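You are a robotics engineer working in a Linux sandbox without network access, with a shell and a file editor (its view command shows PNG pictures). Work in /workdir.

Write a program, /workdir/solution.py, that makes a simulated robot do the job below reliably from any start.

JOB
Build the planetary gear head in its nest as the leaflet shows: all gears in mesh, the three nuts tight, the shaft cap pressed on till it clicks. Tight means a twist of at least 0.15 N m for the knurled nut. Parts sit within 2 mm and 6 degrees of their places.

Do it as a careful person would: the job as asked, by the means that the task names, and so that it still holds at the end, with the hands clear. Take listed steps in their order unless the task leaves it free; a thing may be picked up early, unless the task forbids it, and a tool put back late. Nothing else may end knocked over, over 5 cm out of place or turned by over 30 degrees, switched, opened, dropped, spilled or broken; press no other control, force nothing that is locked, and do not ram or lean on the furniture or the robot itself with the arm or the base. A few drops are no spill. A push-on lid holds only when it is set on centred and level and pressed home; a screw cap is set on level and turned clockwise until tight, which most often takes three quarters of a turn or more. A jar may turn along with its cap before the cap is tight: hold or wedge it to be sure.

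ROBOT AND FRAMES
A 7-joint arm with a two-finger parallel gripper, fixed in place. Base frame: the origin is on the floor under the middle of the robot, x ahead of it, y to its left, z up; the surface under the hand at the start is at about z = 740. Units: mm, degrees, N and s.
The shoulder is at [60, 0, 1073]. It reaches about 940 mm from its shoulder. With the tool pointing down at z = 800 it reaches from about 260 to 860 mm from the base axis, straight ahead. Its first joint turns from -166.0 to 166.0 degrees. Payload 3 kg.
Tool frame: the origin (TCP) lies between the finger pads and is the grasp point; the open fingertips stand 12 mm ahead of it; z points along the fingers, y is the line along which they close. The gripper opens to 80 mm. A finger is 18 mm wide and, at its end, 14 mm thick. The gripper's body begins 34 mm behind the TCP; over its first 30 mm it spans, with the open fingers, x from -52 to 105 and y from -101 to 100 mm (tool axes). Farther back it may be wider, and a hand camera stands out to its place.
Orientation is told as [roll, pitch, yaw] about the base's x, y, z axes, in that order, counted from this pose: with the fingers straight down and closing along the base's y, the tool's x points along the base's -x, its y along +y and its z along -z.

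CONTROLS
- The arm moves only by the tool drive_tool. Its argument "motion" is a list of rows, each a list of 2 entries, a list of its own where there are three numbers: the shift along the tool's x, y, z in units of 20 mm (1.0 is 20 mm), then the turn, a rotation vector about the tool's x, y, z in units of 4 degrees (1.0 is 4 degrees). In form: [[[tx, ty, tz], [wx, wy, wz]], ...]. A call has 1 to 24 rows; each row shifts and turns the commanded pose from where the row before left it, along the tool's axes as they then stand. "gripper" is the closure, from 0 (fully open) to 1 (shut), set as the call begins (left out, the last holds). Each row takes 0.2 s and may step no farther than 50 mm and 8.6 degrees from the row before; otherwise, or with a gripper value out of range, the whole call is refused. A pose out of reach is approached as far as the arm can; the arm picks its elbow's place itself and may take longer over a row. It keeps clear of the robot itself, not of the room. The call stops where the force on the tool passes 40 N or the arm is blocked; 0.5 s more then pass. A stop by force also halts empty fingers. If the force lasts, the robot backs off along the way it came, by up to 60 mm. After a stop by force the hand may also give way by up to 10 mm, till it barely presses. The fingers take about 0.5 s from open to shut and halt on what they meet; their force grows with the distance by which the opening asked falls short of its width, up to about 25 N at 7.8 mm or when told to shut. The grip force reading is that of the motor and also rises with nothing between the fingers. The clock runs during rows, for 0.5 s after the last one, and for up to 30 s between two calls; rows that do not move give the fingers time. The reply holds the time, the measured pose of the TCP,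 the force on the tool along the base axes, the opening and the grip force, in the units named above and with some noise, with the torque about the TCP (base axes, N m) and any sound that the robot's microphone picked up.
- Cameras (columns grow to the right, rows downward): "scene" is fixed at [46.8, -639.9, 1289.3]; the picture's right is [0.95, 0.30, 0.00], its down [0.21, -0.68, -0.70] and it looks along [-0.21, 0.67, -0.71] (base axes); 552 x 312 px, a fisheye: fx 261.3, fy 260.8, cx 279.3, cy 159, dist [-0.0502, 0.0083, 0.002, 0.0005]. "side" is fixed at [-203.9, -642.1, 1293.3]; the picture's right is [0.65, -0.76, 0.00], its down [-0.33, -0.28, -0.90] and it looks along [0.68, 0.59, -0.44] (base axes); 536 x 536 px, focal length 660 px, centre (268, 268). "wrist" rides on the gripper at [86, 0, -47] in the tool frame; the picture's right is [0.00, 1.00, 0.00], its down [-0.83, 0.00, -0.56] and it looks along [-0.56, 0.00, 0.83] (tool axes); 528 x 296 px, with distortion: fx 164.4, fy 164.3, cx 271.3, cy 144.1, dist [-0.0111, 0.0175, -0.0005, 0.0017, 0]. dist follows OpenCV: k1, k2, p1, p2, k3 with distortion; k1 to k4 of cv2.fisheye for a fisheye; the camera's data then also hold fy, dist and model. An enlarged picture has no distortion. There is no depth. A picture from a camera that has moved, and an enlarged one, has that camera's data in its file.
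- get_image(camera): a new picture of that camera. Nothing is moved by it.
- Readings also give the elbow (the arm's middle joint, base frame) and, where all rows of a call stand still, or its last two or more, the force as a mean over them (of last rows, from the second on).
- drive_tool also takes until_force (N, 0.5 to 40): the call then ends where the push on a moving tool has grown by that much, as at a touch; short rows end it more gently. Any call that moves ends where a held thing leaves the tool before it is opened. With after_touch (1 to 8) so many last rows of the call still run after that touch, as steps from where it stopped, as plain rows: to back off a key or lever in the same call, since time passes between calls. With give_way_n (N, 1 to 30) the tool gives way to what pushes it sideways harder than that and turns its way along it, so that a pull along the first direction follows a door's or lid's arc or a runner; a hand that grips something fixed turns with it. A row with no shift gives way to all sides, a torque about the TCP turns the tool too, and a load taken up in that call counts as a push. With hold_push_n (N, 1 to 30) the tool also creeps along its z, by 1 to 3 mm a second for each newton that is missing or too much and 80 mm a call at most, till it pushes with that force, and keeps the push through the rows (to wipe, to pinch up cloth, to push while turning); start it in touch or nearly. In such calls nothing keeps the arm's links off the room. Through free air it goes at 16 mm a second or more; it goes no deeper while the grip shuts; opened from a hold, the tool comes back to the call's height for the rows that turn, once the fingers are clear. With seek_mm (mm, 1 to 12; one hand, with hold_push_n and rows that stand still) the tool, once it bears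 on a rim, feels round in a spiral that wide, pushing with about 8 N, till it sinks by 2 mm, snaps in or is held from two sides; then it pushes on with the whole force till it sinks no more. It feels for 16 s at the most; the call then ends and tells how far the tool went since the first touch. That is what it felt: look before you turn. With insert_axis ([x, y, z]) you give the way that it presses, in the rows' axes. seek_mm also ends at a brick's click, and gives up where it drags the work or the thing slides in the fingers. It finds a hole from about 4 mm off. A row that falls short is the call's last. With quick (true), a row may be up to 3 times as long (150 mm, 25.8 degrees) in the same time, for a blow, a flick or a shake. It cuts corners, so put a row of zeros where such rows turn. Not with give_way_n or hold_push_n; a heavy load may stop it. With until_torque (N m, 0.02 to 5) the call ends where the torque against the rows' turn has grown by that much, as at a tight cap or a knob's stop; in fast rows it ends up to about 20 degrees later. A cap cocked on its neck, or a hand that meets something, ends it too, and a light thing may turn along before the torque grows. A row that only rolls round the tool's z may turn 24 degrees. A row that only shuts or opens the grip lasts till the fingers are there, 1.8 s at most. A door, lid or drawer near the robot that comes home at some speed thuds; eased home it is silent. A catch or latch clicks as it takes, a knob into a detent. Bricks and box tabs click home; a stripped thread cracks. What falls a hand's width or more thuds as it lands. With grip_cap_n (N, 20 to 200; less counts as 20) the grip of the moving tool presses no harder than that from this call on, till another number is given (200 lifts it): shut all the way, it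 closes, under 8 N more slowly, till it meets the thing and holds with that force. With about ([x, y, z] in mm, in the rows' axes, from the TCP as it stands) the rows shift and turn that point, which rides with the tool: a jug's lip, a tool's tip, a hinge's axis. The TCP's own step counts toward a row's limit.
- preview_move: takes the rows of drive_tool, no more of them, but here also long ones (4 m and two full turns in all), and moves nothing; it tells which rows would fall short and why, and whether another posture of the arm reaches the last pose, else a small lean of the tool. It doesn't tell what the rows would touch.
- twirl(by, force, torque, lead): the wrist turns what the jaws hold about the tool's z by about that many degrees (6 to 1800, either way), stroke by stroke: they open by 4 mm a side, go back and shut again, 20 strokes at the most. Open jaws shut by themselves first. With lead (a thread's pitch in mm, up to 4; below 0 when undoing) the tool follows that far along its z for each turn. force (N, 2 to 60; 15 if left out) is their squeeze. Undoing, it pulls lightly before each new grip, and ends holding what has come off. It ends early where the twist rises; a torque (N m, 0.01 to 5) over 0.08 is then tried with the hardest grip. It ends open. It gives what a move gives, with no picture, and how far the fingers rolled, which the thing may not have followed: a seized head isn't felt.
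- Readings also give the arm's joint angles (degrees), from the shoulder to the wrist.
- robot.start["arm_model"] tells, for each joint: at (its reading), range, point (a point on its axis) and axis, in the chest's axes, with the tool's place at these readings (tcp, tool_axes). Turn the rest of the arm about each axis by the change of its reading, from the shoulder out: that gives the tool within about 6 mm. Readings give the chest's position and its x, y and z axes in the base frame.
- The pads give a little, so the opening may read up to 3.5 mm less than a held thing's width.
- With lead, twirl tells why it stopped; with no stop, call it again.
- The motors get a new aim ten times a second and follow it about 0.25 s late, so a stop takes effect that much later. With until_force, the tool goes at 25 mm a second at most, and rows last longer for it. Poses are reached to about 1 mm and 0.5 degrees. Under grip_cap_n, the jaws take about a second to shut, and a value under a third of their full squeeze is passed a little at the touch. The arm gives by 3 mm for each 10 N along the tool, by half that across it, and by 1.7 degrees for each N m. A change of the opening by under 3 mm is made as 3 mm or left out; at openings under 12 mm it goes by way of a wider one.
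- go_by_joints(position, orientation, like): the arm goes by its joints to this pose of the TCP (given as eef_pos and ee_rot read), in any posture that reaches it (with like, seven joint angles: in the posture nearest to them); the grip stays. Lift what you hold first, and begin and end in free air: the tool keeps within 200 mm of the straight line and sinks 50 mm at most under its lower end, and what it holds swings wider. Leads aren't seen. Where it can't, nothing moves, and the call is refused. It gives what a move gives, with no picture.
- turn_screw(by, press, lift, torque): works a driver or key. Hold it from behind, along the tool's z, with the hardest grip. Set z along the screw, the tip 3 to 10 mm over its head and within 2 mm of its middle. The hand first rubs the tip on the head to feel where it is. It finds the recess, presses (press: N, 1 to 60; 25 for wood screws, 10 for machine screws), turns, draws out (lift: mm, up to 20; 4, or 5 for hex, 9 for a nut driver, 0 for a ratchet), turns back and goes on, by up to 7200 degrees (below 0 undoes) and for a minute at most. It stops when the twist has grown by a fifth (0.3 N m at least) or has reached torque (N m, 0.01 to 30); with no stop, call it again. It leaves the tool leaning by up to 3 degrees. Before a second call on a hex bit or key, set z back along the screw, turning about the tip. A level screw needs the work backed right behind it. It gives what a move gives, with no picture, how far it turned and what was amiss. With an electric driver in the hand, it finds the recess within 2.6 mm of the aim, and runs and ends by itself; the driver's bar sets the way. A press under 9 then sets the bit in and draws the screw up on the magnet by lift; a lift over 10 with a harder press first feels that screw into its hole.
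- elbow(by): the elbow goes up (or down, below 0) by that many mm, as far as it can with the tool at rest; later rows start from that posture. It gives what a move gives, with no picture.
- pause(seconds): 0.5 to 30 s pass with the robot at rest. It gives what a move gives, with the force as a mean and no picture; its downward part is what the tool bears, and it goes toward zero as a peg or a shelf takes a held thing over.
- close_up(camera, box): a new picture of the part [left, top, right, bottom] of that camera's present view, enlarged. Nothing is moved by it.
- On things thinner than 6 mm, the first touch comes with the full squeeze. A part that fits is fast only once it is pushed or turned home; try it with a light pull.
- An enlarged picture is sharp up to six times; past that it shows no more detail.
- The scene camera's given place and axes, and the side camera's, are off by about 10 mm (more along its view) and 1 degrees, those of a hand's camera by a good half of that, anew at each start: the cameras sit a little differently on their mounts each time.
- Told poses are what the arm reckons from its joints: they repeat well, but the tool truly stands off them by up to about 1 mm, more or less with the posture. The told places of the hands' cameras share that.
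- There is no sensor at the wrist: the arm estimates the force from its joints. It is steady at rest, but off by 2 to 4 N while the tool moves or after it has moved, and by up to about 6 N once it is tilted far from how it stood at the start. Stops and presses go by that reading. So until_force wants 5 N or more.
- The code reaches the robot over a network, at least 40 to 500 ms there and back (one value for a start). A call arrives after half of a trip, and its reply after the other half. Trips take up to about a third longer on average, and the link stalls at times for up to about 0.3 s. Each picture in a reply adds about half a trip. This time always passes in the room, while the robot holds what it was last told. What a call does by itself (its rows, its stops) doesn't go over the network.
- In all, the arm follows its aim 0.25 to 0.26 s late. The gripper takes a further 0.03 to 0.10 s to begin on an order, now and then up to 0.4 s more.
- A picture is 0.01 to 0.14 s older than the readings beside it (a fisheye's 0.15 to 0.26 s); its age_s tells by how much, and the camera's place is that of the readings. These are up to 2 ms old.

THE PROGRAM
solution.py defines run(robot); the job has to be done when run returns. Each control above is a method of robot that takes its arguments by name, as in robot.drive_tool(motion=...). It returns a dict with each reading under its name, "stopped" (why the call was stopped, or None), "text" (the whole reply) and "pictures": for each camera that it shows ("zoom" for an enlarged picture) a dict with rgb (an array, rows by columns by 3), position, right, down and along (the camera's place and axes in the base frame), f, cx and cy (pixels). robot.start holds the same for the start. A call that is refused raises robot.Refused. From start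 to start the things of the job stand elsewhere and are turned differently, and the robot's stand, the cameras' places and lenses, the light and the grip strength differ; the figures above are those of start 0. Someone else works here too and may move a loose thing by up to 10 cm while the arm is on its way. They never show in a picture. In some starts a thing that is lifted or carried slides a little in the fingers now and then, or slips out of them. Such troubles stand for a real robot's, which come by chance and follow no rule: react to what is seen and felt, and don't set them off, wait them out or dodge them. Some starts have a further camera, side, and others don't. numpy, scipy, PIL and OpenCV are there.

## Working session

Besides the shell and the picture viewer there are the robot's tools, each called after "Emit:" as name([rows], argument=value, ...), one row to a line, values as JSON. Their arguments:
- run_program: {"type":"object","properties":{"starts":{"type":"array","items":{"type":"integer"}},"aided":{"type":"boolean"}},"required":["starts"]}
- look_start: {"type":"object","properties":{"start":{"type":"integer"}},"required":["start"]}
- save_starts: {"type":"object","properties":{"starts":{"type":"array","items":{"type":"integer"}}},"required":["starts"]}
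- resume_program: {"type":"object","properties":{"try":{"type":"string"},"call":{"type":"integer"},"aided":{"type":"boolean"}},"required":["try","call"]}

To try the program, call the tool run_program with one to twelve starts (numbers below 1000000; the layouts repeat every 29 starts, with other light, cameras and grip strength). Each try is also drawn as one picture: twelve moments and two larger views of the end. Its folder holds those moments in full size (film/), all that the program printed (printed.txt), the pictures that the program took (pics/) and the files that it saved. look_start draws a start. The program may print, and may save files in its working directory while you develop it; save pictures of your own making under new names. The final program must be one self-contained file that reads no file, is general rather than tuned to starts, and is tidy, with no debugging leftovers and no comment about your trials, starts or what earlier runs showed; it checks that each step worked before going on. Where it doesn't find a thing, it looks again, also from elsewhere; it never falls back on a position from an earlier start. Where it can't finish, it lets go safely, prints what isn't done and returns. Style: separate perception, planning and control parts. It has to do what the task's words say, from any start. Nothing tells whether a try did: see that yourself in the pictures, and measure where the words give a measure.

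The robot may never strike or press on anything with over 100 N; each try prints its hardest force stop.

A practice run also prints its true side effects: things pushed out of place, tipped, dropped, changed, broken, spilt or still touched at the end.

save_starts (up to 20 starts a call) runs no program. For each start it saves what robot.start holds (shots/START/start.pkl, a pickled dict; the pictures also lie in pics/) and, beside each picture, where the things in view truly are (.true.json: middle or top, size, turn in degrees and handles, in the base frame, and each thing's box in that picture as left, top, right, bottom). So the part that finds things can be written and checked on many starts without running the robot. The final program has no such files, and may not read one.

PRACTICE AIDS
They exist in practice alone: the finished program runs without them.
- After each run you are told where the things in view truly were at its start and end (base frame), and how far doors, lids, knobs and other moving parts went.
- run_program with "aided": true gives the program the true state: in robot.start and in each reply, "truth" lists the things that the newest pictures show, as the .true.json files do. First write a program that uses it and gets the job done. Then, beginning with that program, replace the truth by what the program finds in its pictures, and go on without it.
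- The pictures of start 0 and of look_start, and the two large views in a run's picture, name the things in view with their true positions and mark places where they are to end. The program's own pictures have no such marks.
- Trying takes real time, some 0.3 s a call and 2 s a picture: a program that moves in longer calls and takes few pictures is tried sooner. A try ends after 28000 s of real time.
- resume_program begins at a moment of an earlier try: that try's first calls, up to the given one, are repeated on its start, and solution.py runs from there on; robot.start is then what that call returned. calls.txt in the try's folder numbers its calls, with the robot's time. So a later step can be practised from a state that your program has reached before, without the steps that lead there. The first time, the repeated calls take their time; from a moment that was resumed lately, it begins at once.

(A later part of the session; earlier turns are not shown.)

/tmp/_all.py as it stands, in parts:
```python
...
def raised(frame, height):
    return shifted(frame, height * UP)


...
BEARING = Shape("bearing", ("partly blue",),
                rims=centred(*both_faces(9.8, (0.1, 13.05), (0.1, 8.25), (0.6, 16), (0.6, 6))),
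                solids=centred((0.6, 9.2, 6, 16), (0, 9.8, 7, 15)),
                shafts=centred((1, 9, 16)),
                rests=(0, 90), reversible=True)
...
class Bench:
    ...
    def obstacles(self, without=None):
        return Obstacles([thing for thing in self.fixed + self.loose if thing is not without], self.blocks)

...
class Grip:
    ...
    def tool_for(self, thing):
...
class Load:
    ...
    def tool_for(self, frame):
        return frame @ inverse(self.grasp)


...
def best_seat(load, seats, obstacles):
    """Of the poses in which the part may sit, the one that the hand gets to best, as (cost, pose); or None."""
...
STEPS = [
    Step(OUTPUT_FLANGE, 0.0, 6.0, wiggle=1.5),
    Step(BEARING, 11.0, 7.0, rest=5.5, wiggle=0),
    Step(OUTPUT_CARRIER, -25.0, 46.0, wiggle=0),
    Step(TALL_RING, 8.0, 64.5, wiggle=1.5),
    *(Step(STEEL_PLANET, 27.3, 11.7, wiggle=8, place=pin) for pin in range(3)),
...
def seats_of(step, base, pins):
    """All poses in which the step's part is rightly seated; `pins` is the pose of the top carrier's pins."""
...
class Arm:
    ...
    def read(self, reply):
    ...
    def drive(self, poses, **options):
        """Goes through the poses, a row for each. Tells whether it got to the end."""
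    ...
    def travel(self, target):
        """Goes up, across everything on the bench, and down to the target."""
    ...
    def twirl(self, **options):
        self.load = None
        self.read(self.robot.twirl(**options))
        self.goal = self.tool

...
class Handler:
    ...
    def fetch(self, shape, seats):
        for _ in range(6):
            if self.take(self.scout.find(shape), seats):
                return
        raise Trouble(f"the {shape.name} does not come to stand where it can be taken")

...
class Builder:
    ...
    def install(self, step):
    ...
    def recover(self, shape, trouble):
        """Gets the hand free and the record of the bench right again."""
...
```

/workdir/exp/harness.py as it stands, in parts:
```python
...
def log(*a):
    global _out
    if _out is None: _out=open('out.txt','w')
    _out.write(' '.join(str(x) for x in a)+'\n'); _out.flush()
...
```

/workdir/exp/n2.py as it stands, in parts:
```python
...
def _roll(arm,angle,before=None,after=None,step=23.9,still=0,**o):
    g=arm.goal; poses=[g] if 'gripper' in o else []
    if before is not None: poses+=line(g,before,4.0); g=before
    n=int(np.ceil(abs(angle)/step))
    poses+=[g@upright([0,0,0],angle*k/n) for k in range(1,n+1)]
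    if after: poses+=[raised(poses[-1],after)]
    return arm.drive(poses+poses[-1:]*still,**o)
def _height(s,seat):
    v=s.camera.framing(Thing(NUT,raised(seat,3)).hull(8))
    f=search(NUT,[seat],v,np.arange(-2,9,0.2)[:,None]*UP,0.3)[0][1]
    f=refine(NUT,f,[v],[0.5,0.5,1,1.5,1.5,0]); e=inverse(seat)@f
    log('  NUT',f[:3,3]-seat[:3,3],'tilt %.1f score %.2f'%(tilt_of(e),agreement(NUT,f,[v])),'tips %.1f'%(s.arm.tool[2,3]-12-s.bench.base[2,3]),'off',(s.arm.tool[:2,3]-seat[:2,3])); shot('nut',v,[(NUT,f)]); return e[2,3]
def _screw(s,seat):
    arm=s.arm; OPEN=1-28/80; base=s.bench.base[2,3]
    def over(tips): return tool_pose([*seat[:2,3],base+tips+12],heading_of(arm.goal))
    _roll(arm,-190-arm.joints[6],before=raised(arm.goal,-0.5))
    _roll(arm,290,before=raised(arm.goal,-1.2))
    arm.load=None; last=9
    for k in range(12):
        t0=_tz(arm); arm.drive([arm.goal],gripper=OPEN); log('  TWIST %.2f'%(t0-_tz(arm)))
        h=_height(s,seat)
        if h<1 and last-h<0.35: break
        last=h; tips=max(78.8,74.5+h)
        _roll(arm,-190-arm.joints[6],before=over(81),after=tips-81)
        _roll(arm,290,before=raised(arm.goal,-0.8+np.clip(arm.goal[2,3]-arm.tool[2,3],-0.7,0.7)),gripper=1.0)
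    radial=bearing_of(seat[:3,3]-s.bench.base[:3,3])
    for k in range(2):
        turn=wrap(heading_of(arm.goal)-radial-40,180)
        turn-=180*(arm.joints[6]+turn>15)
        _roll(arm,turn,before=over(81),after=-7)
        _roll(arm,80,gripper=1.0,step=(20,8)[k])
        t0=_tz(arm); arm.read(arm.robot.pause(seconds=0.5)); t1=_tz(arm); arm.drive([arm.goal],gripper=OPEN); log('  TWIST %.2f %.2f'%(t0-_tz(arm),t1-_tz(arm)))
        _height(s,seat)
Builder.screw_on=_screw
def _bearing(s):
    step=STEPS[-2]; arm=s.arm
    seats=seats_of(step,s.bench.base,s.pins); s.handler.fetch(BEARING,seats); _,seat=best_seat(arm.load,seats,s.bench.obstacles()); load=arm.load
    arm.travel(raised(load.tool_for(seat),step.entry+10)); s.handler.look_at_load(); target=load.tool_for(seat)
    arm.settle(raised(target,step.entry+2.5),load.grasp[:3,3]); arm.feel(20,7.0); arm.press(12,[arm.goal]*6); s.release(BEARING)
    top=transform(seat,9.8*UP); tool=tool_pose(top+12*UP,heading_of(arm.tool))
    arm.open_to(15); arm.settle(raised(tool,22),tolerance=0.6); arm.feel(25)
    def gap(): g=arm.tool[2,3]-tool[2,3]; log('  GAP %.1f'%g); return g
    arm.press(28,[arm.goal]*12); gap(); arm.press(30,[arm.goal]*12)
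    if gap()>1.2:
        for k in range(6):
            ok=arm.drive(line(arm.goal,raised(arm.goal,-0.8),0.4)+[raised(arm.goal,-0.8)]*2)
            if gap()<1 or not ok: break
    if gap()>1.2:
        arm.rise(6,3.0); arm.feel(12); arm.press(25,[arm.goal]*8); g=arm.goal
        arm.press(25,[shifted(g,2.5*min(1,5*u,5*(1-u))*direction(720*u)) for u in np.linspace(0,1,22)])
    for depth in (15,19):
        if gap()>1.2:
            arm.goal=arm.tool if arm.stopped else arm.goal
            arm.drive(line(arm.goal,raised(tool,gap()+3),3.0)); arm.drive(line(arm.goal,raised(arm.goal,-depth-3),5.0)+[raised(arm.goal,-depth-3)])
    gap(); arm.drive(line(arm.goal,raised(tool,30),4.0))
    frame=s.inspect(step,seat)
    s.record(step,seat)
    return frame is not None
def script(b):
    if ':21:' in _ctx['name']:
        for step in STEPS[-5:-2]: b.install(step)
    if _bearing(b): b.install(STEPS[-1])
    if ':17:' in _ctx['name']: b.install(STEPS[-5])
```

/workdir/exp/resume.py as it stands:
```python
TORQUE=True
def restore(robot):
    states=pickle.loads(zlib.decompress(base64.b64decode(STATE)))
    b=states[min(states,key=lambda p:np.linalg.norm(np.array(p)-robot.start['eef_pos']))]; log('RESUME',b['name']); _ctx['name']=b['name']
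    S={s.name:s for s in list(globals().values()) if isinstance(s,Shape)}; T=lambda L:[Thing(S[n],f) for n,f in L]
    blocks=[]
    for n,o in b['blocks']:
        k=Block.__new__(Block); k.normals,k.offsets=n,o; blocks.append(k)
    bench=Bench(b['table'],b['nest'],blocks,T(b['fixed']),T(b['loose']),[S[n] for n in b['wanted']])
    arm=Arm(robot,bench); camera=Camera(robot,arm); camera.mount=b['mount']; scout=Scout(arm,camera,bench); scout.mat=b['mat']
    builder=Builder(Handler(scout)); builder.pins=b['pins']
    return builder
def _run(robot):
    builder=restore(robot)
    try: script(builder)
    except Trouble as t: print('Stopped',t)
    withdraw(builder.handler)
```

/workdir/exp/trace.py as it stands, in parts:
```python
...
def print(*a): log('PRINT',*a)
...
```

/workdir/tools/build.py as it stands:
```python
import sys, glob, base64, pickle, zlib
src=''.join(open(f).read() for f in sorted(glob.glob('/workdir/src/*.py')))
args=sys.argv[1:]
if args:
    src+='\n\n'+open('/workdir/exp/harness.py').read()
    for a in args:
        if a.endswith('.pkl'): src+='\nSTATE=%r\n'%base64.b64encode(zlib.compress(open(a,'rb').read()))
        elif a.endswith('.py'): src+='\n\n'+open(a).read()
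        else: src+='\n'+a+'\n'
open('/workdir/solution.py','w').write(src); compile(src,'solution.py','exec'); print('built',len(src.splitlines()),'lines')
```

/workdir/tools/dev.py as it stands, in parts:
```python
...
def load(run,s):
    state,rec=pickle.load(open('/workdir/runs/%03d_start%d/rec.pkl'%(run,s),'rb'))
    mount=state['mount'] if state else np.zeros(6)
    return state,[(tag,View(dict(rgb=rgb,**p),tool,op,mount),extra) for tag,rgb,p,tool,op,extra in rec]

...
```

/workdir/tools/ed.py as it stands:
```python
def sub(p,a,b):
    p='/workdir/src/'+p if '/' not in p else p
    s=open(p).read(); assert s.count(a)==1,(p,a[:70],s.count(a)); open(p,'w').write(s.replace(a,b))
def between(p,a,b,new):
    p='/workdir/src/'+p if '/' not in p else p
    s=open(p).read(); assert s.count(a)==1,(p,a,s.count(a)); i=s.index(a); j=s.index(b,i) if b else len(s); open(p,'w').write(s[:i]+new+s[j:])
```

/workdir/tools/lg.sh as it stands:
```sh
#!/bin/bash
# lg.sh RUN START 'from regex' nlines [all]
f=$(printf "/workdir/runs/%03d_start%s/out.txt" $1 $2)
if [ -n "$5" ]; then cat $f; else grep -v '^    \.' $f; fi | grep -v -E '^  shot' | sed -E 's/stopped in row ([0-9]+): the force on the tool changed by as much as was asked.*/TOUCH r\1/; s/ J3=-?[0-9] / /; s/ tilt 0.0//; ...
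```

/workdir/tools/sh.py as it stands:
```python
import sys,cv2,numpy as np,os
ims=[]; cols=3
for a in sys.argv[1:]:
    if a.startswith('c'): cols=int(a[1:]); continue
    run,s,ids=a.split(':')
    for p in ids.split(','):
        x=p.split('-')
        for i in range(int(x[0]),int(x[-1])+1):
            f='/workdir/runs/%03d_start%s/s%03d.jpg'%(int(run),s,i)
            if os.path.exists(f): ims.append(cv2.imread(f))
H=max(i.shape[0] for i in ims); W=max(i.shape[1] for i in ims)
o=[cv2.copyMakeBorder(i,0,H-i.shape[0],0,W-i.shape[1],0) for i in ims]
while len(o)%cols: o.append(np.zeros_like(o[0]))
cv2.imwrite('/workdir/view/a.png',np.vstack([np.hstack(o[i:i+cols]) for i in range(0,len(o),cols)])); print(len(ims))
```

```bash
cd /workdir; grep -E 'STEP|NUT|TWIST|PRINT|GAP|seated|END|Trace|Error' runs/032_start21/out.txt | cut -c1-130; tools/lg.sh 32 21 'insert knurled' 48 all | grep -v -E 'NUT|TWIST' | cut -c1-140
```

```text
==== STEP knurled nut/0 call 1 real 1207
  TWIST 0.02
  NUT [ 0.1  -0.01  4.68] tilt 0.1 score 0.92 tips 77.9 off [-0.07  0.27]
  TWIST -0.05
  NUT [-0.09 -0.08  4.23] tilt 0.1 score 0.93 tips 78.7 off [0.03 0.67]
  TWIST 0.01
  NUT [-0.14 -0.04  3.1 ] tilt 0.1 score 0.94 tips 78.0 off [ 0.23 -0.23]
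  TWIST 0.01
  NUT [0.1  0.03 2.07] tilt 0.1 score 0.88 tips 78.0 off [-0.17 -0.23]
  TWIST 0.07
  NUT [ 0.17 -0.12  1.44] tilt 0.2 score 0.91 tips 78.0 off [-0.17  0.77]
  TWIST -0.01
  NUT [ 0.11 -0.12  0.85] tilt 0.2 score 0.90 tips 77.9 off [ 0.23 -0.13]
  TWIST 0.01
  NUT [ 0.03 -0.1   0.08] tilt 0.2 score 0.91 tips 77.7 off [ 0.03 -0.13]
  TWIST 0.14
  NUT [-0.05 -0.04  0.32] tilt 0.3 score 0.84 tips 77.3 off [-0.37  0.17]
  TWIST 0.14 0.05
  NUT [ 0.   -0.06 -0.09] tilt 0.0 score 0.95 tips 74.2 off [-0.17  0.27]
  TWIST 0.01 0.01
  NUT [-0.04 -0.19  0.06] tilt 0.1 score 0.93 tips 73.9 off [-0.27  0.07]
  seated knurled nut [-0.42 -0.07 -0.04] yaw -0.0 tilt 0.3 score 0.97
  shot 19 seated
==== STEP knurled nut/1 call 85 real 1816
  TWIST -0.01
  NUT [ 0.37 -0.13  4.92] tilt 0.1 score 0.93 tips 79.4 off [0.24 0.73]
  TWIST -0.01
  NUT [-0.06 -0.02  3.87] tilt 0.1 score 0.95 tips 78.4 off [0.14 0.23]
  TWIST 0.02
  NUT [ 0.06 -0.13  2.95] tilt 0.1 score 0.96 tips 78.4 off [0.74 0.13]
  TWIST 0.05
  NUT [-0.01 -0.05  2.36] tilt 0.1 score 0.94 tips 78.3 off [ 0.04 -0.07]
  TWIST -0.01
  NUT [-0.01 -0.02  1.38] tilt 0.1 score 0.91 tips 77.2 off [ 0.14 -0.17]
  TWIST 0.00
  NUT [ 0.02 -0.02  0.58] tilt 0.1 score 0.90 tips 77.8 off [-0.06  0.43]
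  TWIST 0.03
  NUT [-0.02 -0.01 -0.03] tilt 0.1 score 0.94 tips 78.1 off [0.44 0.63]
  TWIST 0.03
  NUT [ 0.09  0.01 -0.38] tilt 0.1 score 0.89 tips 78.4 off [0.14 0.03]
  TWIST 0.03 -0.01
  NUT [ 0.1  -0.02  0.59] tilt 0.5 score 0.78 tips 74.3 off [0.24 0.43]
  TWIST 0.01 -0.05
  NUT [ 0.14 -0.1   0.55] tilt 0.5 score 0.78 tips 74.2 off [0.24 0.63]
  seated knurled nut [-0.09 -0.03 1.04] yaw -0.0 tilt 0.2 score 0.85
  shot 34 seated
==== STEP knurled nut/2 call 153 real 2375
  TWIST 0.08
  NUT [ 0.28 -0.2   4.84] tilt 0.2 score 0.95 tips 78.3 off [ 0.63 -0.1 ]
  TWIST -0.02
  NUT [-0.44  0.1   3.89] tilt 0.1 score 0.92 tips 78.5 off [0.03 0.3 ]
  TWIST 0.00
  NUT [-0.35  0.11  2.98] tilt 0.1 score 0.93 tips 78.2 off [-0.07 -0.1 ]
  TWIST -0.01
  NUT [-0.28  0.03  2.5 ] tilt 0.2 score 0.93 tips 77.7 off [-0.07  0.1 ]
  TWIST 0.01
  NUT [-0.45  0.14  1.53] tilt 0.1 score 0.92 tips 77.9 off [-0.07  0.1 ]
  TWIST 0.00
  NUT [-0.1  -0.1   0.75] tilt 0.2 score 0.91 tips 77.9 off [-0.17 -0.1 ]
  TWIST 0.06
  NUT [-0.33  0.11 -0.13] tilt 0.1 score 0.91 tips 77.3 off [-0.07  0.3 ]
  TWIST 0.01
  NUT [-0.41  0.11 -0.18] tilt 0.0 score 0.91 tips 77.7 off [-0.27 -0.2 ]
  TWIST -0.01 -0.08
  NUT [-0.1   0.61  0.09] tilt 0.1 score 0.93 tips 74.2 off [-0.47  0.1 ]
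  TWIST 0.00 -0.09
  NUT [-0.05  0.58  0.16] tilt 0.1 score 0.92 tips 74.2 off [-0.07  0.1 ]
  seated knurled nut [-0.16 0.45 0.26] yaw 0.0 tilt 0.2 score 0.91
  shot 49 seated
PRINT Stopped the bearing slipped out of the fingers
END real 2957 cpu 14
> insert knurled nut/0 [604.77 0.53 840.50] yaw 40.1
    .34 drive n14  t1179 [605.0 0.3 879.3] [-0.2 -0.2 39.9] F[2 -1 0] w18.7 g24 J3=24 J7=-31 Tz=-0.02 
    .35 drive n2  t1180 [605.1 0.3 877.3] [-0.2 -0.2 39.8] F[3 -1 0] w18.7 g24 J3=24 J7=-31 Tz=0.02 
  held knurled nut [ 0.19  0.4  20.12] change [-0.13 -0.33 -0.15] [ 0.02  0.04 -0.  ] score 0.87 
    .37 drive n3  t1181 [605.1 0.5 869.7] [-0.2 -0.2 39.8] F[2 0 0] w18.7 g24 J3=23 J7=-30 Tz=0.17 
   #38 drive n5 until=7 t1183 [605.2 0.5 866.7] [-0.2 -0.3 39.8] F[2 -1 0] w18.7 g24 J3=23 J7=-30 Tz=0.20 TOUCH r4
     tips 80.2 load [44.66 0.16 72.07] yaw 39.8 tilt 0.2
    .39 drive n8  t1185 [604.9 0.7 866.7] [0.0 0.6 -160.6] F[1 0 1] w19.1 g24 J3=51 J7=-175 Tz=-0.01 
    .40 drive n14  t1188 [604.9 0.7 865.5] [0.3 0.1 -90.7] F[2 0 2] w18.9 g24 J7=91 Tz=0.14 
   #41 drive n1 gripp=0.65 t1189 [604.7 0.8 864.4] [0.3 0.1 -90.2] F[2 -1 0] w27.9 g0 J7=91 Tz=0.12 
    .43 drive n14  t1193 [604.8 0.9 865.2] [0.1 0.0 -169.6] F[2 -1 0] w27.9 g0 J3=47 J7=-168 Tz=0.01 
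   #44 drive n15 gripp=1 t1197 [605.0 0.4 864.8] [0.1 -0.2 -99.7] F[1 0 -1] w19.1 g24 J7=99 Tz=0.08 
   #45 drive n1 gripp=0.65 t1199 [604.8 1.2 865.2] [0.0 -0.2 -99.7] F[1 -1 -2] w28.1 g0 J7=99 Tz=0.13 
    .47 drive n15  t1203 [604.7 0.9 865.1] [0.1 -0.1 -170.4] F[2 1 1] w28.1 g0 J3=46 J7=-168 Tz=0.05 
   #48 drive n15 gripp=1 t1207 [605.0 0.3 864.5] [0.1 -0.1 -100.7] F[2 -1 -1] w18.7 g24 J7=100 Tz=0.14 
   #49 drive n1 gripp=0.65 t1208 [605.0 0.3 864.5] [0.1 -0.1 -100.7] F[2 -1 -1] w28.6 g0 J7=100 Tz=0.13 
    .51 drive n15  t1212 [604.5 0.5 865.4] [0.1 0.1 -170.3] F[1 -2 -1] w28.6 g0 J3=44 J7=-169 Tz=0.04 
   #52 drive n15 gripp=1 t1215 [604.7 0.2 864.6] [0.0 -0.3 -100.6] F[2 -1 1] w18.7 g24 J7=99 Tz=0.17 
   #53 drive n1 gripp=0.65 t1216 [604.6 0.3 864.5] [0.1 0.0 -100.5] F[1 -2 0] w27.7 g0 J7=99 Tz=0.16 
    .55 drive n15  t1220 [604.5 1.1 865.0] [0.2 0.1 -171.2] F[2 -1 -1] w27.7 g0 J3=44 J7=-168 Tz=-0.01 
   #56 drive n15 gripp=1 t1224 [604.8 0.1 864.4] [-0.1 0.0 -101.3] F[2 -1 -1] w18.5 g24 J7=99 Tz=0.11 
   #57 drive n1 gripp=0.65 t1226 [604.6 1.3 864.5] [-0.2 0.0 -101.3] F[2 -1 -1] w28.4 g0 J7=99 Tz=0.04 
    .59 drive n15  t1230 [604.6 1.4 865.2] [0.2 0.0 -172.2] F[2 -1 -1] w28.4 g0 J3=43 J7=-168 Tz=-0.02 
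   #60 drive n15 gripp=1 t1234 [604.9 0.4 864.4] [-0.2 -0.1 -102.6] F[1 -3 -2] w18.5 g25 J7=100 Tz=0.24 
   #61 drive n1 gripp=0.65 t1235 [605.0 0.4 864.4] [-0.1 -0.1 -102.5] F[1 -3 -2] w28.6 g0 J7=100 Tz=0.25 
    .63 drive n15  t1238 [604.5 0.6 865.2] [-0.2 0.0 -172.6] F[2 -1 -1] w28.6 g0 J3=42 J7=-169 Tz=0.16 
   #64 drive n15 gripp=1 t1242 [604.9 0.4 864.2] [0.1 -0.1 -102.8] F[3 0 0] w18.5 g24 J7=100 Tz=0.07 
   #65 drive n1 gripp=0.65 t1243 [604.8 0.4 864.2] [0.1 -0.1 -102.8] F[3 -1 0] w28.6 g0 J7=100 Tz=0.06 
    .67 drive n15  t1247 [604.4 0.9 865.6] [0.0 0.2 -172.5] F[2 -1 -2] w28.6 g0 J3=40 J7=-170 Tz=-0.12 
   #68 drive n15 gripp=1 t1251 [604.9 1.6 863.6] [0.2 -0.3 -102.8] F[2 -1 0] w18.5 g24 J7=100 Tz=0.23 
   #69 drive n1 gripp=0.65 t1252 [604.4 0.7 863.8] [0.1 -0.3 -102.8] F[2 -1 0] w28.6 g0 J7=100 Tz=0.09 
    .71 drive n8  t1254 [604.6 1.2 860.8] [-0.3 0.1 40.0] F[3 -3 0] w28.6 g0 J3=14 J7=-34 Tz=0.07 
```

```bash
cd /workdir; grep -n -i -E 'heard|crack' runs/032_start21/out.txt | cut -c1-200; awk '/STEP knurled nut\/0/,/STEP knurled nut\/1/' runs/032_start21/out.txt | tail -28 | grep -v shot | cut -c1-130;  awk '/STEP knurled nut\/1/,/STEP knurled nut\/2/' runs/032_start21/out.txt | tail -36 | grep -v shot | cut -c1-130; awk '/shot 49/,0' runs/032_start21/out.txt | grep -v shot| cut -c1-200; grep -h twirl runs/030_start4/out.txt | cut -c1-420
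```

```text
354:   #236 drive n17  t1530 [541.3 221.2 892.4] [0.1 0.2 75.0] F[1 -1 -1] w0.0 g17 J3=-4 J7=-51 Tz=-0.09 heard: thud | stopped in row 9: the held thing left the tool; the commanded pose is now the me
    .67 drive n15  t1247 [604.4 0.9 865.6] [0.0 0.2 -172.5] F[2 -1 -2] w28.6 g0 J3=40 J7=-170 Tz=-0.12 
   #68 drive n15 gripp=1 t1251 [604.9 1.6 863.6] [0.2 -0.3 -102.8] F[2 -1 0] w18.5 g24 J3=-8 J7=100 Tz=0.23 
   #69 drive n1 gripp=0.65 t1252 [604.4 0.7 863.8] [0.1 -0.3 -102.8] F[2 -1 0] w28.6 g0 J3=-8 J7=100 Tz=0.09 
  TWIST 0.14
  NUT [-0.05 -0.04  0.32] tilt 0.3 score 0.84 tips 77.3 off [-0.37  0.17]
    .71 drive n8  t1254 [604.6 1.2 860.8] [-0.3 0.1 40.0] F[3 -3 0] w28.6 g0 J3=14 J7=-34 Tz=0.07 
   #72 drive n5 gripp=1 t1256 [604.7 0.4 860.8] [0.0 -0.1 -40.2] F[4 -2 -2] w18.9 g24 J3=0 J7=40 Tz=0.22 
   #73 pause n0 secon=0.5 t1257 [604.8 0.4 860.8] [0.0 -0.1 -40.3] F[4 -3 -2] w18.7 g24 J3=0 J7=40 Tz=0.13 
   #74 drive n1 gripp=0.65 t1258 [604.6 0.8 860.7] [0.0 -0.1 -40.3] F[2 -1 -2] w27.7 g0 J3=0 J7=40 Tz=0.08 
  TWIST 0.14 0.05
  NUT [ 0.   -0.06 -0.09] tilt 0.0 score 0.95 tips 74.2 off [-0.17  0.27]
    .76 drive n7  t1260 [604.4 1.0 860.5] [-0.1 0.0 39.8] F[1 0 1] w27.7 g0 J3=12 J7=-34 Tz=0.11 
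   #77 drive n11 gripp=1 t1264 [604.5 0.4 860.4] [-0.1 -0.2 -40.2] F[2 -2 0] w18.9 g24 J3=1 J7=41 Tz=0.01 
   #78 pause n0 secon=0.5 t1264 [604.5 0.4 860.4] [-0.1 -0.2 -40.2] F[2 -2 0] w18.7 g24 J3=1 J7=41 Tz=0.01 
   #79 drive n1 gripp=0.65 t1266 [604.5 0.6 860.4] [0.0 -0.2 -40.2] F[1 -1 -1] w27.7 g0 J3=1 J7=41 Tz=0.00 
  TWIST 0.01 0.01
  NUT [-0.04 -0.19  0.06] tilt 0.1 score 0.93 tips 73.9 off [-0.27  0.07]
    .81 drive n5  t1267 [604.9 1.1 880.3] [-0.1 -0.2 -40.2] F[2 -1 -2] w27.7 g0 J3=1 J7=41 Tz=0.13 
    .82 drive n4  t1269 [623.7 -15.2 900.4] [-0.1 -0.1 -40.2] F[1 -1 -1] w27.7 g0 J3=0 J7=39 Tz=0.02 
    .83 drive n2  t1270 [623.6 -15.0 900.4] [-0.1 -0.2 -40.2] F[1 -1 -1] w27.7 g0 J3=0 J7=39 Tz=0.04 
   #84 drive n1 gripp=0 t1271 [623.6 -15.0 900.4] [0.0 -0.2 -40.2] F[1 -1 -1] w79.9 g0 J3=0 J7=39 Tz=0.05 
  seated knurled nut [-0.42 -0.07 -0.04] yaw -0.0 tilt 0.3 score 0.97
==== STEP knurled nut/1 call 85 real 1816
  TWIST 0.00
  NUT [ 0.02 -0.02  0.58] tilt 0.1 score 0.90 tips 77.8 off [-0.06  0.43]
    .131 drive n15  t1357 [538.4 39.1 865.1] [0.1 0.3 -168.4] F[2 -1 1] w28.3 g0 J3=20 J7=-181 Tz=-0.02 
   #132 drive n15 gripp=1 t1361 [538.3 39.6 864.4] [-0.1 -0.1 -98.7] F[3 0 -1] w18.5 g24 J3=-13 J7=100 Tz=0.15 
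   #133 drive n1 gripp=0.65 t1362 [538.4 39.6 864.6] [-0.2 -0.1 -98.8] F[2 0 -2] w28.6 g0 J3=-13 J7=100 Tz=0.12 
  TWIST 0.03
  NUT [-0.02 -0.01 -0.03] tilt 0.1 score 0.94 tips 78.1 off [0.44 0.63]
    .135 drive n15  t1366 [538.1 39.1 865.2] [0.0 0.2 -168.3] F[1 -1 1] w28.6 g0 J3=17 J7=-182 Tz=-0.13 
   #136 drive n15 gripp=1 t1369 [538.2 39.1 865.0] [0.2 -0.2 -98.6] F[2 1 -1] w18.5 g24 J3=-16 J7=100 Tz=-0.12 
   #137 drive n1 gripp=0.65 t1370 [538.1 39.0 864.9] [0.2 -0.2 -98.6] F[1 -1 -1] w28.6 g0 J3=-16 J7=100 Tz=-0.15 
  TWIST 0.03
  NUT [ 0.09  0.01 -0.38] tilt 0.1 score 0.89 tips 78.4 off [0.14 0.03]
    .139 drive n13  t1373 [538.1 39.6 860.7] [0.1 0.2 159.6] F[2 0 0] w28.6 g0 J3=14 J7=-150 Tz=0.08 
   #140 drive n5 gripp=1 t1375 [538.3 39.4 860.8] [0.0 0.0 79.5] F[1 -2 -1] w19.1 g24 J3=5 J7=-74 Tz=-0.03 
   #141 pause n0 secon=0.5 t1376 [538.2 39.4 860.8] [0.0 0.0 79.6] F[1 -2 0] w19.1 g24 J3=5 J7=-74 Tz=-0.07 
   #142 drive n1 gripp=0.65 t1378 [538.2 39.4 860.8] [0.0 0.0 79.6] F[1 -2 -1] w28.1 g0 J3=5 J7=-74 Tz=-0.06 
  TWIST 0.03 -0.01
  NUT [ 0.1  -0.02  0.59] tilt 0.5 score 0.78 tips 74.3 off [0.24 0.43]
    .144 drive n7  t1380 [538.1 39.3 860.6] [-0.1 0.0 159.4] F[1 -1 0] w28.1 g0 J3=10 J7=-152 Tz=0.11 
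   #145 drive n11 gripp=1 t1383 [538.3 39.6 860.7] [0.0 -0.1 79.6] F[2 -1 0] w19.1 g24 J3=1 J7=-75 Tz=0.15 
   #146 pause n0 secon=0.5 t1384 [538.2 39.6 860.7] [0.0 -0.1 79.7] F[1 -1 1] w19.1 g24 J3=1 J7=-75 Tz=0.09 
   #147 drive n1 gripp=0.65 t1385 [538.2 39.6 860.7] [0.0 -0.1 79.7] F[1 -1 0] w28.1 g0 J3=1 J7=-75 Tz=0.14 
  TWIST 0.01 -0.05
  NUT [ 0.14 -0.1   0.55] tilt 0.5 score 0.78 tips 74.2 off [0.24 0.63]
    .149 drive n5  t1387 [538.1 39.4 880.6] [0.0 -0.1 79.7] F[2 -1 -2] w28.1 g0 J3=2 J7=-75 Tz=-0.06 
    .150 drive n4  t1388 [542.7 64.0 901.2] [-0.1 0.0 79.1] F[3 -1 -1] w28.1 g0 J3=3 J7=-71 Tz=0.04 
    .151 drive n2  t1389 [542.7 63.8 900.8] [-0.1 -0.1 79.2] F[3 -1 -1] w28.1 g0 J3=3 J7=-71 Tz=0.03 
   #152 drive n1 gripp=0 t1390 [542.8 63.8 900.8] [-0.1 -0.1 79.2] F[3 -1 -1] w79.9 g0 J3=3 J7=-71 Tz=0.00 
  seated knurled nut [-0.09 -0.03 1.04] yaw -0.0 tilt 0.2 score 0.85
==== STEP knurled nut/2 call 153 real 2375
  plan (grip(75.0, -2.0) lean 0 gap 10, True) heading 75
   #222 drive n1 gripp=0.475 t1509 [562.0 -30.0 900.6] [0.0 0.0 19.3] F[0 -1 0] w41.8 g0 J3=-21 J7=-27 Tz=-0.05 
> look_closely bearing [541.89 223.09 740.50] yaw 0.0 tilt 0.0 75.00
    .223 drive n15  t1513 [565.3 301.1 901.4] [-0.1 -0.1 74.6] F[2 -1 -2] w41.8 g0 J3=-3 J7=-45 Tz=0.07 
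    .224 drive n7  t1515 [565.0 301.4 844.4] [0.0 -0.2 74.5] F[1 -1 1] w41.8 g0 J3=-2 J7=-45 Tz=-0.01 
    .225 drive n2  t1516 [562.9 300.8 843.1] [-0.1 -0.2 75.0] F[1 0 0] w41.8 g0 J3=-2 J7=-45 Tz=0.22 
  identify look_closely [542.22 223.41] -> bearing [541.86 223.15 740.50] yaw -0.0 tilt 0.0
  plan (grip(75.0, -2.0) lean 0 gap 10, True) heading 75
> pick bearing [541.86 223.15 740.50] yaw -0.0 tilt 0.0 view grip(75.0, -2.0) lean 0 gap 10
    .227 drive n5  t1518 [542.1 220.9 843.1] [0.1 0.0 75.0] F[2 0 -2] w41.8 g0 J3=-3 J7=-52 Tz=0.07 
    .228 drive n9  t1520 [542.2 220.5 768.3] [0.1 0.1 75.0] F[2 -1 1] w41.8 g0 J3=-3 J7=-54 Tz=0.05 
  measure [541.85 223.15 740.48] yaw -0.0 tilt 0.0 moved [-0.01 -0.   -0.02] score 0.84
    .230 drive n2  t1522 [541.9 220.5 766.3] [0.1 0.1 75.0] F[2 -1 0] w41.8 g0 J3=-3 J7=-54 Tz=0.24 
    .231 drive n6  t1523 [541.6 221.5 766.9] [0.1 0.1 75.0] F[3 -1 0] w41.8 g0 J3=-3 J7=-53 Tz=0.06 
   #232 drive n3 until=8 t1525 [542.4 221.2 755.5] [0.1 0.1 75.0] F[1 -1 -1] w41.8 g0 J3=-3 J7=-54 Tz=0.22 
     tips -31.0 
   #233 drive n1 gripp=1 t1526 [542.3 221.1 755.5] [0.1 0.1 75.0] F[1 -1 -1] w31.1 g24 J3=-3 J7=-54 Tz=0.22 
  shut [-2.5   0.11 15.02] change [-0.61  0.13 -0.  ] [ 0. -0.  0.] score 0.82 
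    .235 drive n4  t1527 [542.0 220.6 769.4] [0.1 0.1 75.0] F[2 -2 -2] w31.1 g23 J3=-3 J7=-53 Tz=0.02 
   #236 drive n17  t1530 [541.3 221.2 892.4] [0.1 0.2 75.0] F[1 -1 -1] w0.0 g17 J3=-4 J7=-51 Tz=-0.09 heard: thud | stopped in row 9: the held thing left the tool; the commanded pose is now the measur
PRINT Stopped the bearing slipped out of the fingers
    .237 drive n20  t1534 [423.5 165.9 1080.8] [0.1 0.0 24.5] F[2 -1 -1] w0.0 g17 J3=2 J7=-1 Tz=0.23 
    .238 drive n2  t1535 [423.4 166.0 1081.0] [0.1 0.0 24.6] F[2 -1 -1] w0.0 g16 J3=2 J7=-1 Tz=0.17 
END real 2957 cpu 14
   #589 twirl n0 by=1.8e+03 lead=0.4 torqu=0.3 force=20 t1176 [428.3 426.9 865.2] [-0.6 0.0 -86.6] F[-2 -1 -1] w29.7 g0 J3=-35 J7=119 fingers rolled: 1070.0 | strokes: 7
   #590 twirl n0 by=1.8e+03 lead=0.4 torqu=0.3 force=20 t1247 [428.3 427.2 864.0] [-1.1 -0.2 -87.6] F[0 0 -1] w30.4 g0 J3=-37 J7=119 fingers rolled: 1080.0 | strokes: 7
   #591 twirl n0 by=1.8e+03 lead=0.4 torqu=0.3 force=20 t1310 [428.2 426.4 865.4] [-1.0 0.0 -88.4] F[-2 0 -1] w29.4 g0 J3=-39 J7=118 fingers rolled: 900.0 | strokes: 6
   #592 twirl n0 by=1.8e+03 lead=0.4 torqu=0.3 force=20 t1346 [427.9 427.2 865.9] [-0.3 1.0 18.4] F[-2 1 -1] w29.4 g0 J3=-10 J7=26 fingers rolled: 220.0 | strokes: 4 | stopped: it turns too hard, or the strokes slip, at about 0.26 N m
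   #628 twirl n0 by=1.8e+03 lead=0.4 torqu=0.3 force=20 t1481 [353.1 407.1 863.3] [0.2 0.0 -84.4] F[-1 0 -1] w30.0 g0 J3=-49 J7=119 fingers rolled: 1110.0 | strokes: 7
   #629 twirl n0 by=1.8e+03 lead=0.4 torqu=0.3 force=20 t1541 [353.3 409.0 862.9] [-0.6 0.2 -84.6] F[-1 1 -1] w30.8 g0 J3=-48 J7=118 fingers rolled: 900.0 | strokes: 6
   #630 twirl n0 by=1.8e+03 lead=0.4 torqu=0.3 force=20 t1610 [352.6 407.9 863.0] [-0.3 0.5 11.1] F[-1 0 -1] w30.3 g0 J3=-19 J7=37 fingers rolled: 606.0 | strokes: 6 | stopped: it turns too hard, or the strokes slip, at about 0.27 N m
   #676 twirl n0 by=1.8e+03 lead=0.4 torqu=0.3 force=20 t1752 [407.6 352.3 863.6] [-0.5 0.9 -91.7] F[0 1 -1] w30.0 g0 J3=-44 J7=119 fingers rolled: 1080.0 | strokes: 7
   #677 twirl n0 by=1.8e+03 lead=0.4 torqu=0.3 force=20 t1813 [407.5 354.1 861.6] [-0.6 0.8 -91.7] F[-1 0 0] w31.0 g0 J3=-43 J7=119 fingers rolled: 900.0 | strokes: 6
   #678 twirl n0 by=1.8e+03 lead=0.4 torqu=0.3 force=20 t1838 [407.2 352.4 862.4] [0.6 1.0 -14.8] F[-1 0 -1] w30.4 g0 J3=-19 J7=52 fingers rolled: 95.0 | strokes: 3 | stopped: it turns too hard, or the strokes slip, at about 0.23 N m
```

```bash
cd /workdir; python3 tools/sh.py 32:21:15,16,18,19,30,31,33,34,46,47,48,49 c4 2>&1 | tail -1
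```

```text
12
```

View /workdir/view/a.png

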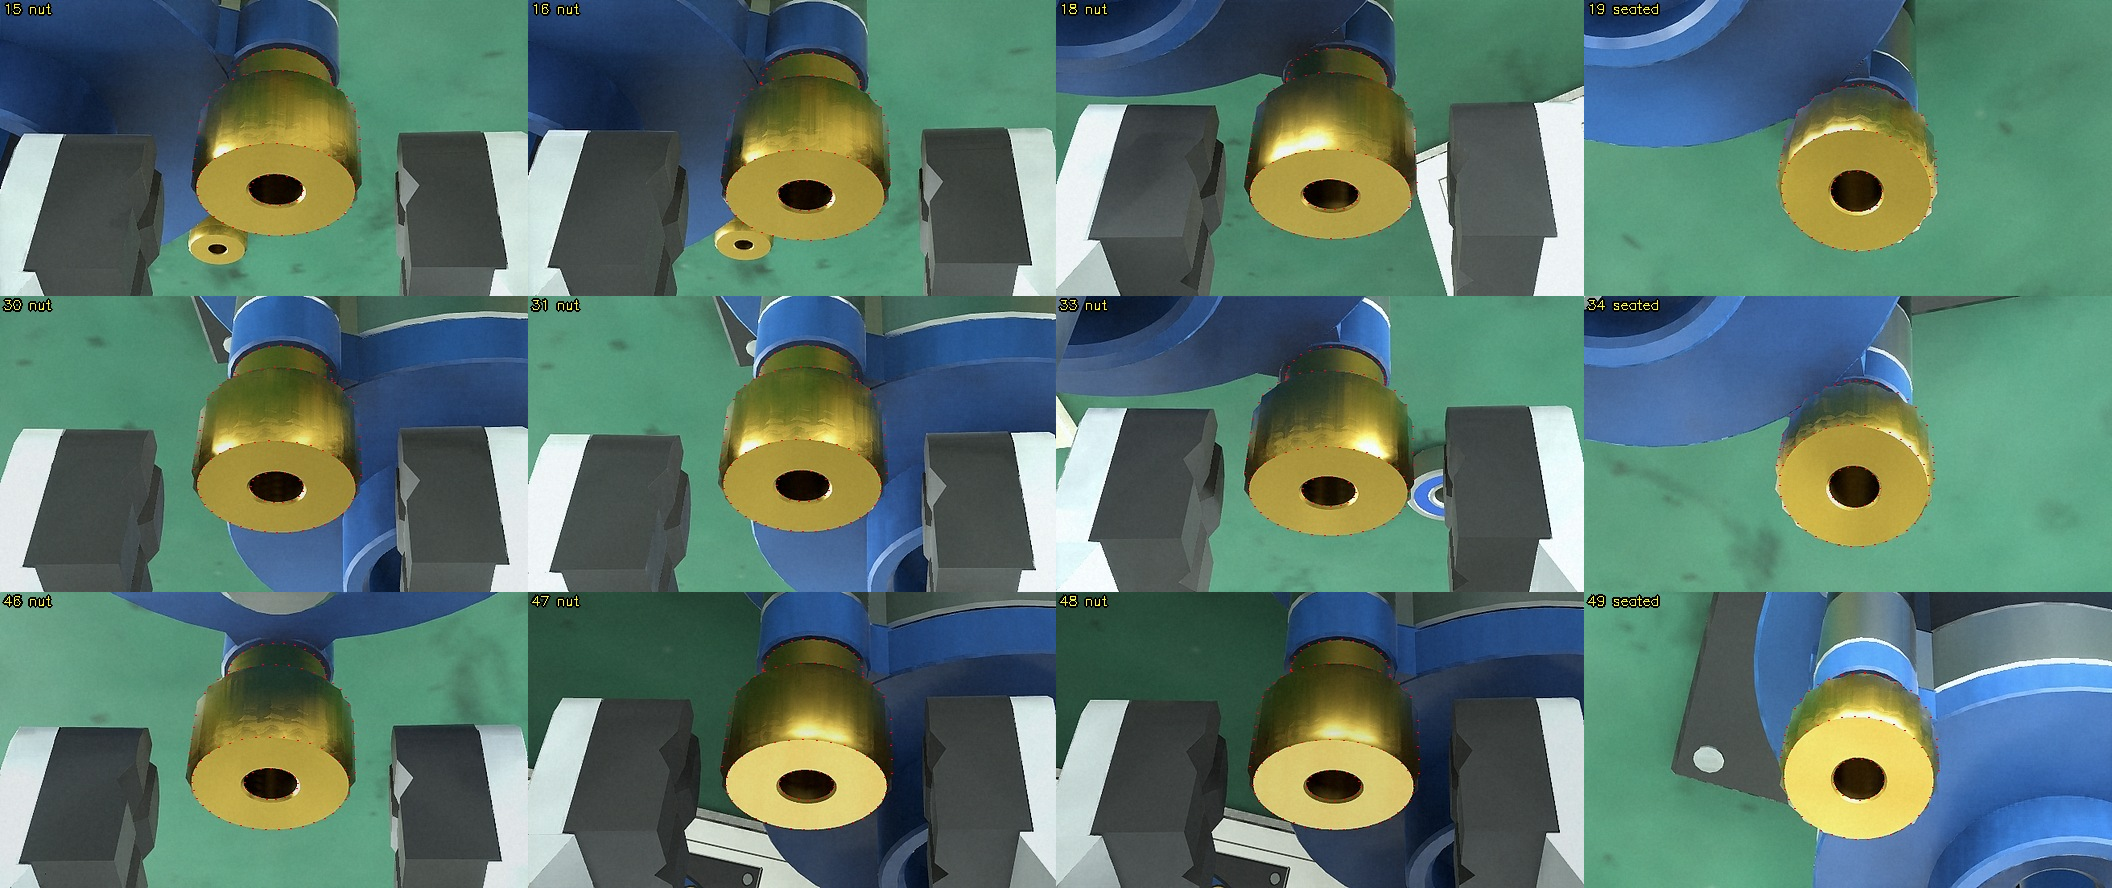

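```bash
cd /workdir; python3 - <<'EOF'
exec(open('tools/ed.py').read())
between('exp/n2.py',"    arm.load=None; last=9","Builder.screw_on",'''    arm.load=None
    for k in range(10):
        arm.drive([arm.goal],gripper=OPEN)
        h=_height(s,seat); tips=max(78.8,74.5+h)
        _roll(arm,-190-arm.joints[6],before=over(81),after=tips-81)
        if h<0.9: break
        _roll(arm,min(290,360*(h-0.55)),before=raised(arm.goal,-0.8+np.clip(arm.goal[2,3]-arm.tool[2,3],-0.7,0.7)),gripper=1.0)
    for k in range(2):
        arm.twirl(by=700,lead=0.1,torque=0.3,force=25); log(arm.text.splitlines()[-3:])
        _height(s,seat)
''')
sub('exp/n2.py',"    seats=seats_of(step,s.bench.base,s.pins); s.handler.fetch(BEARING,seats); _,seat=best_seat(arm.load,seats,s.bench.obstacles()); load=arm.load\n    arm.travel(raised(load.tool_for(seat),step.entry+10)); s.handler","""    seats=seats_of(step,s.bench.base,s.pins)
    for k in range(3):
        try:
            s.handler.fetch(BEARING,seats); _,seat=best_seat(arm.load,seats,s.bench.obstacles()); load=arm.load
            arm.travel(raised(load.tool_for(seat),step.entry+10)); break
        except Trouble as t: print(t); s.recover(BEARING,t)
    s.handler""")
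between('exp/n2.py',"def script(b):","    if ':17:'",'''def script(b):
    if _bearing(b): b.install(STEPS[-1])
    b.install(STEPS[-5])
''')
EOF
cat tools/ed.py; tail -8 exp/n2.py; python3 tools/build.py exp/trace.py /tmp/st.pkl exp/resume.py exp/n2.py "Builder.ATTEMPTS=2" "Scout.SURVEY_HEIGHTS=(320.0,)"; grep -h -o -E 'gripp=1 .* w[0-9.]+ g[0-9]+' runs/02[5-9]*/out.txt runs/03*/out.txt | awk '{print $NF}' | sort | uniq -c | sort -k2.2n | tr '\n' ' '
```

```text
def sub(p,a,b):
    p='/workdir/src/'+p if '/' not in p else p
    s=open(p).read(); assert s.count(a)==1,(p,a[:70],s.count(a)); open(p,'w').write(s.replace(a,b))
def between(p,a,b,new):
    p='/workdir/src/'+p if '/' not in p else p
    s=open(p).read(); assert s.count(a)==1,(p,a,s.count(a)); i=s.index(a); j=s.index(b,i) if b else len(s); open(p,'w').write(s[:i]+new+s[j:])
    gap(); arm.drive(line(arm.goal,raised(tool,30),4.0))
    frame=s.inspect(step,seat)
    s.record(step,seat)
    return frame is not None
def script(b):
    if _bearing(b): b.install(STEPS[-1])
    b.install(STEPS[-5])
    if ':17:' in _ctx['name']: b.install(STEPS[-5])
built 2471 lines
      1 g16       1 g18       1 g19       1 g22       1 g39       1 g43       2 g21       2 g27       2 g28       2 g29       3 g17       3 g23       3 g34       4 g36       6 g20       7 g26      12 g42      14 g32      15 g30      24 g25      31 g40      33 g31      35 g41      50 g35      96 g24 
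```

Emit:
resume_program(try="runs/031_start21", call=625)

```text
start 21: the program ran to its end; ended at 1509 s after 176 calls; force stops 0; side effects: none; picture: runs/033_start21/film.png
truly, at the start (base frame, mm): output flange middle [427.0, -66.0, 776.0], turned -139.0 degrees; gear head bearing middle [512.0, 96.0, 745.0], turned -168.0 degrees; gear head bearing middle [542.0, 222.0, 745.0], turned 163.0 degrees; output carrier middle [777.0, 406.0, 772.0], turned -65.0 degrees; stage carrier middle [643.0, 75.0, 755.0], turned -104.0 degrees; tall ring gear middle [662.0, 243.0, 755.0], turned 153.0 degrees; short ring gear middle [493.0, -356.0, 749.0], turned -136.0 degrees; steel planet gear middle [413.0, 227.0, 746.0], turned -46.0 degrees; steel planet gear middle [456.0, 73.0, 746.0], turned 171.0 degrees; steel planet gear middle [671.0, 410.0, 746.0], turned 162.0 degrees; nylon planet gear middle [857.0, -194.0, 746.0], turned 19.0 degrees; nylon planet gear middle [483.0, -188.0, 746.0], turned 52.0 degrees; nylon planet gear middle [808.0, -417.0, 746.0], turned -87.0 degrees; input pinion middle [657.0, -456.0, 763.0], turned -144.0 degrees; input flange middle [643.0, -316.0, 749.0], turned 149.0 degrees; knurled nut middle [615.0, -211.0, 748.0], turned 105.0 degrees
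truly, at the end (base frame, mm): output flange middle [556.0, -6.0, 810.0], turned -120.0 degrees; gear head bearing middle [559.0, 0.0, 849.0], turned -165.0 degrees; tall ring gear middle [556.0, 6.0, 797.0], turned 120.0 degrees; short ring gear middle [556.0, -6.0, 822.0], turned -120.0 degrees; input pinion middle [560.0, 0.0, 843.0], turned -16.0 degrees; input flange middle [556.0, 6.0, 841.0], turned 120.0 degrees; knurled nut middle [615.0, -211.0, 748.0], turned 105.0 degrees; knurled nut middle [469.0, -160.0, 748.0], turned -179.0 degrees; knurled nut middle [604.0, 0.0, 848.0], turned -120.0 degrees; shaft cap middle [559.0, 0.0, 862.0], turned -69.0 degrees
```

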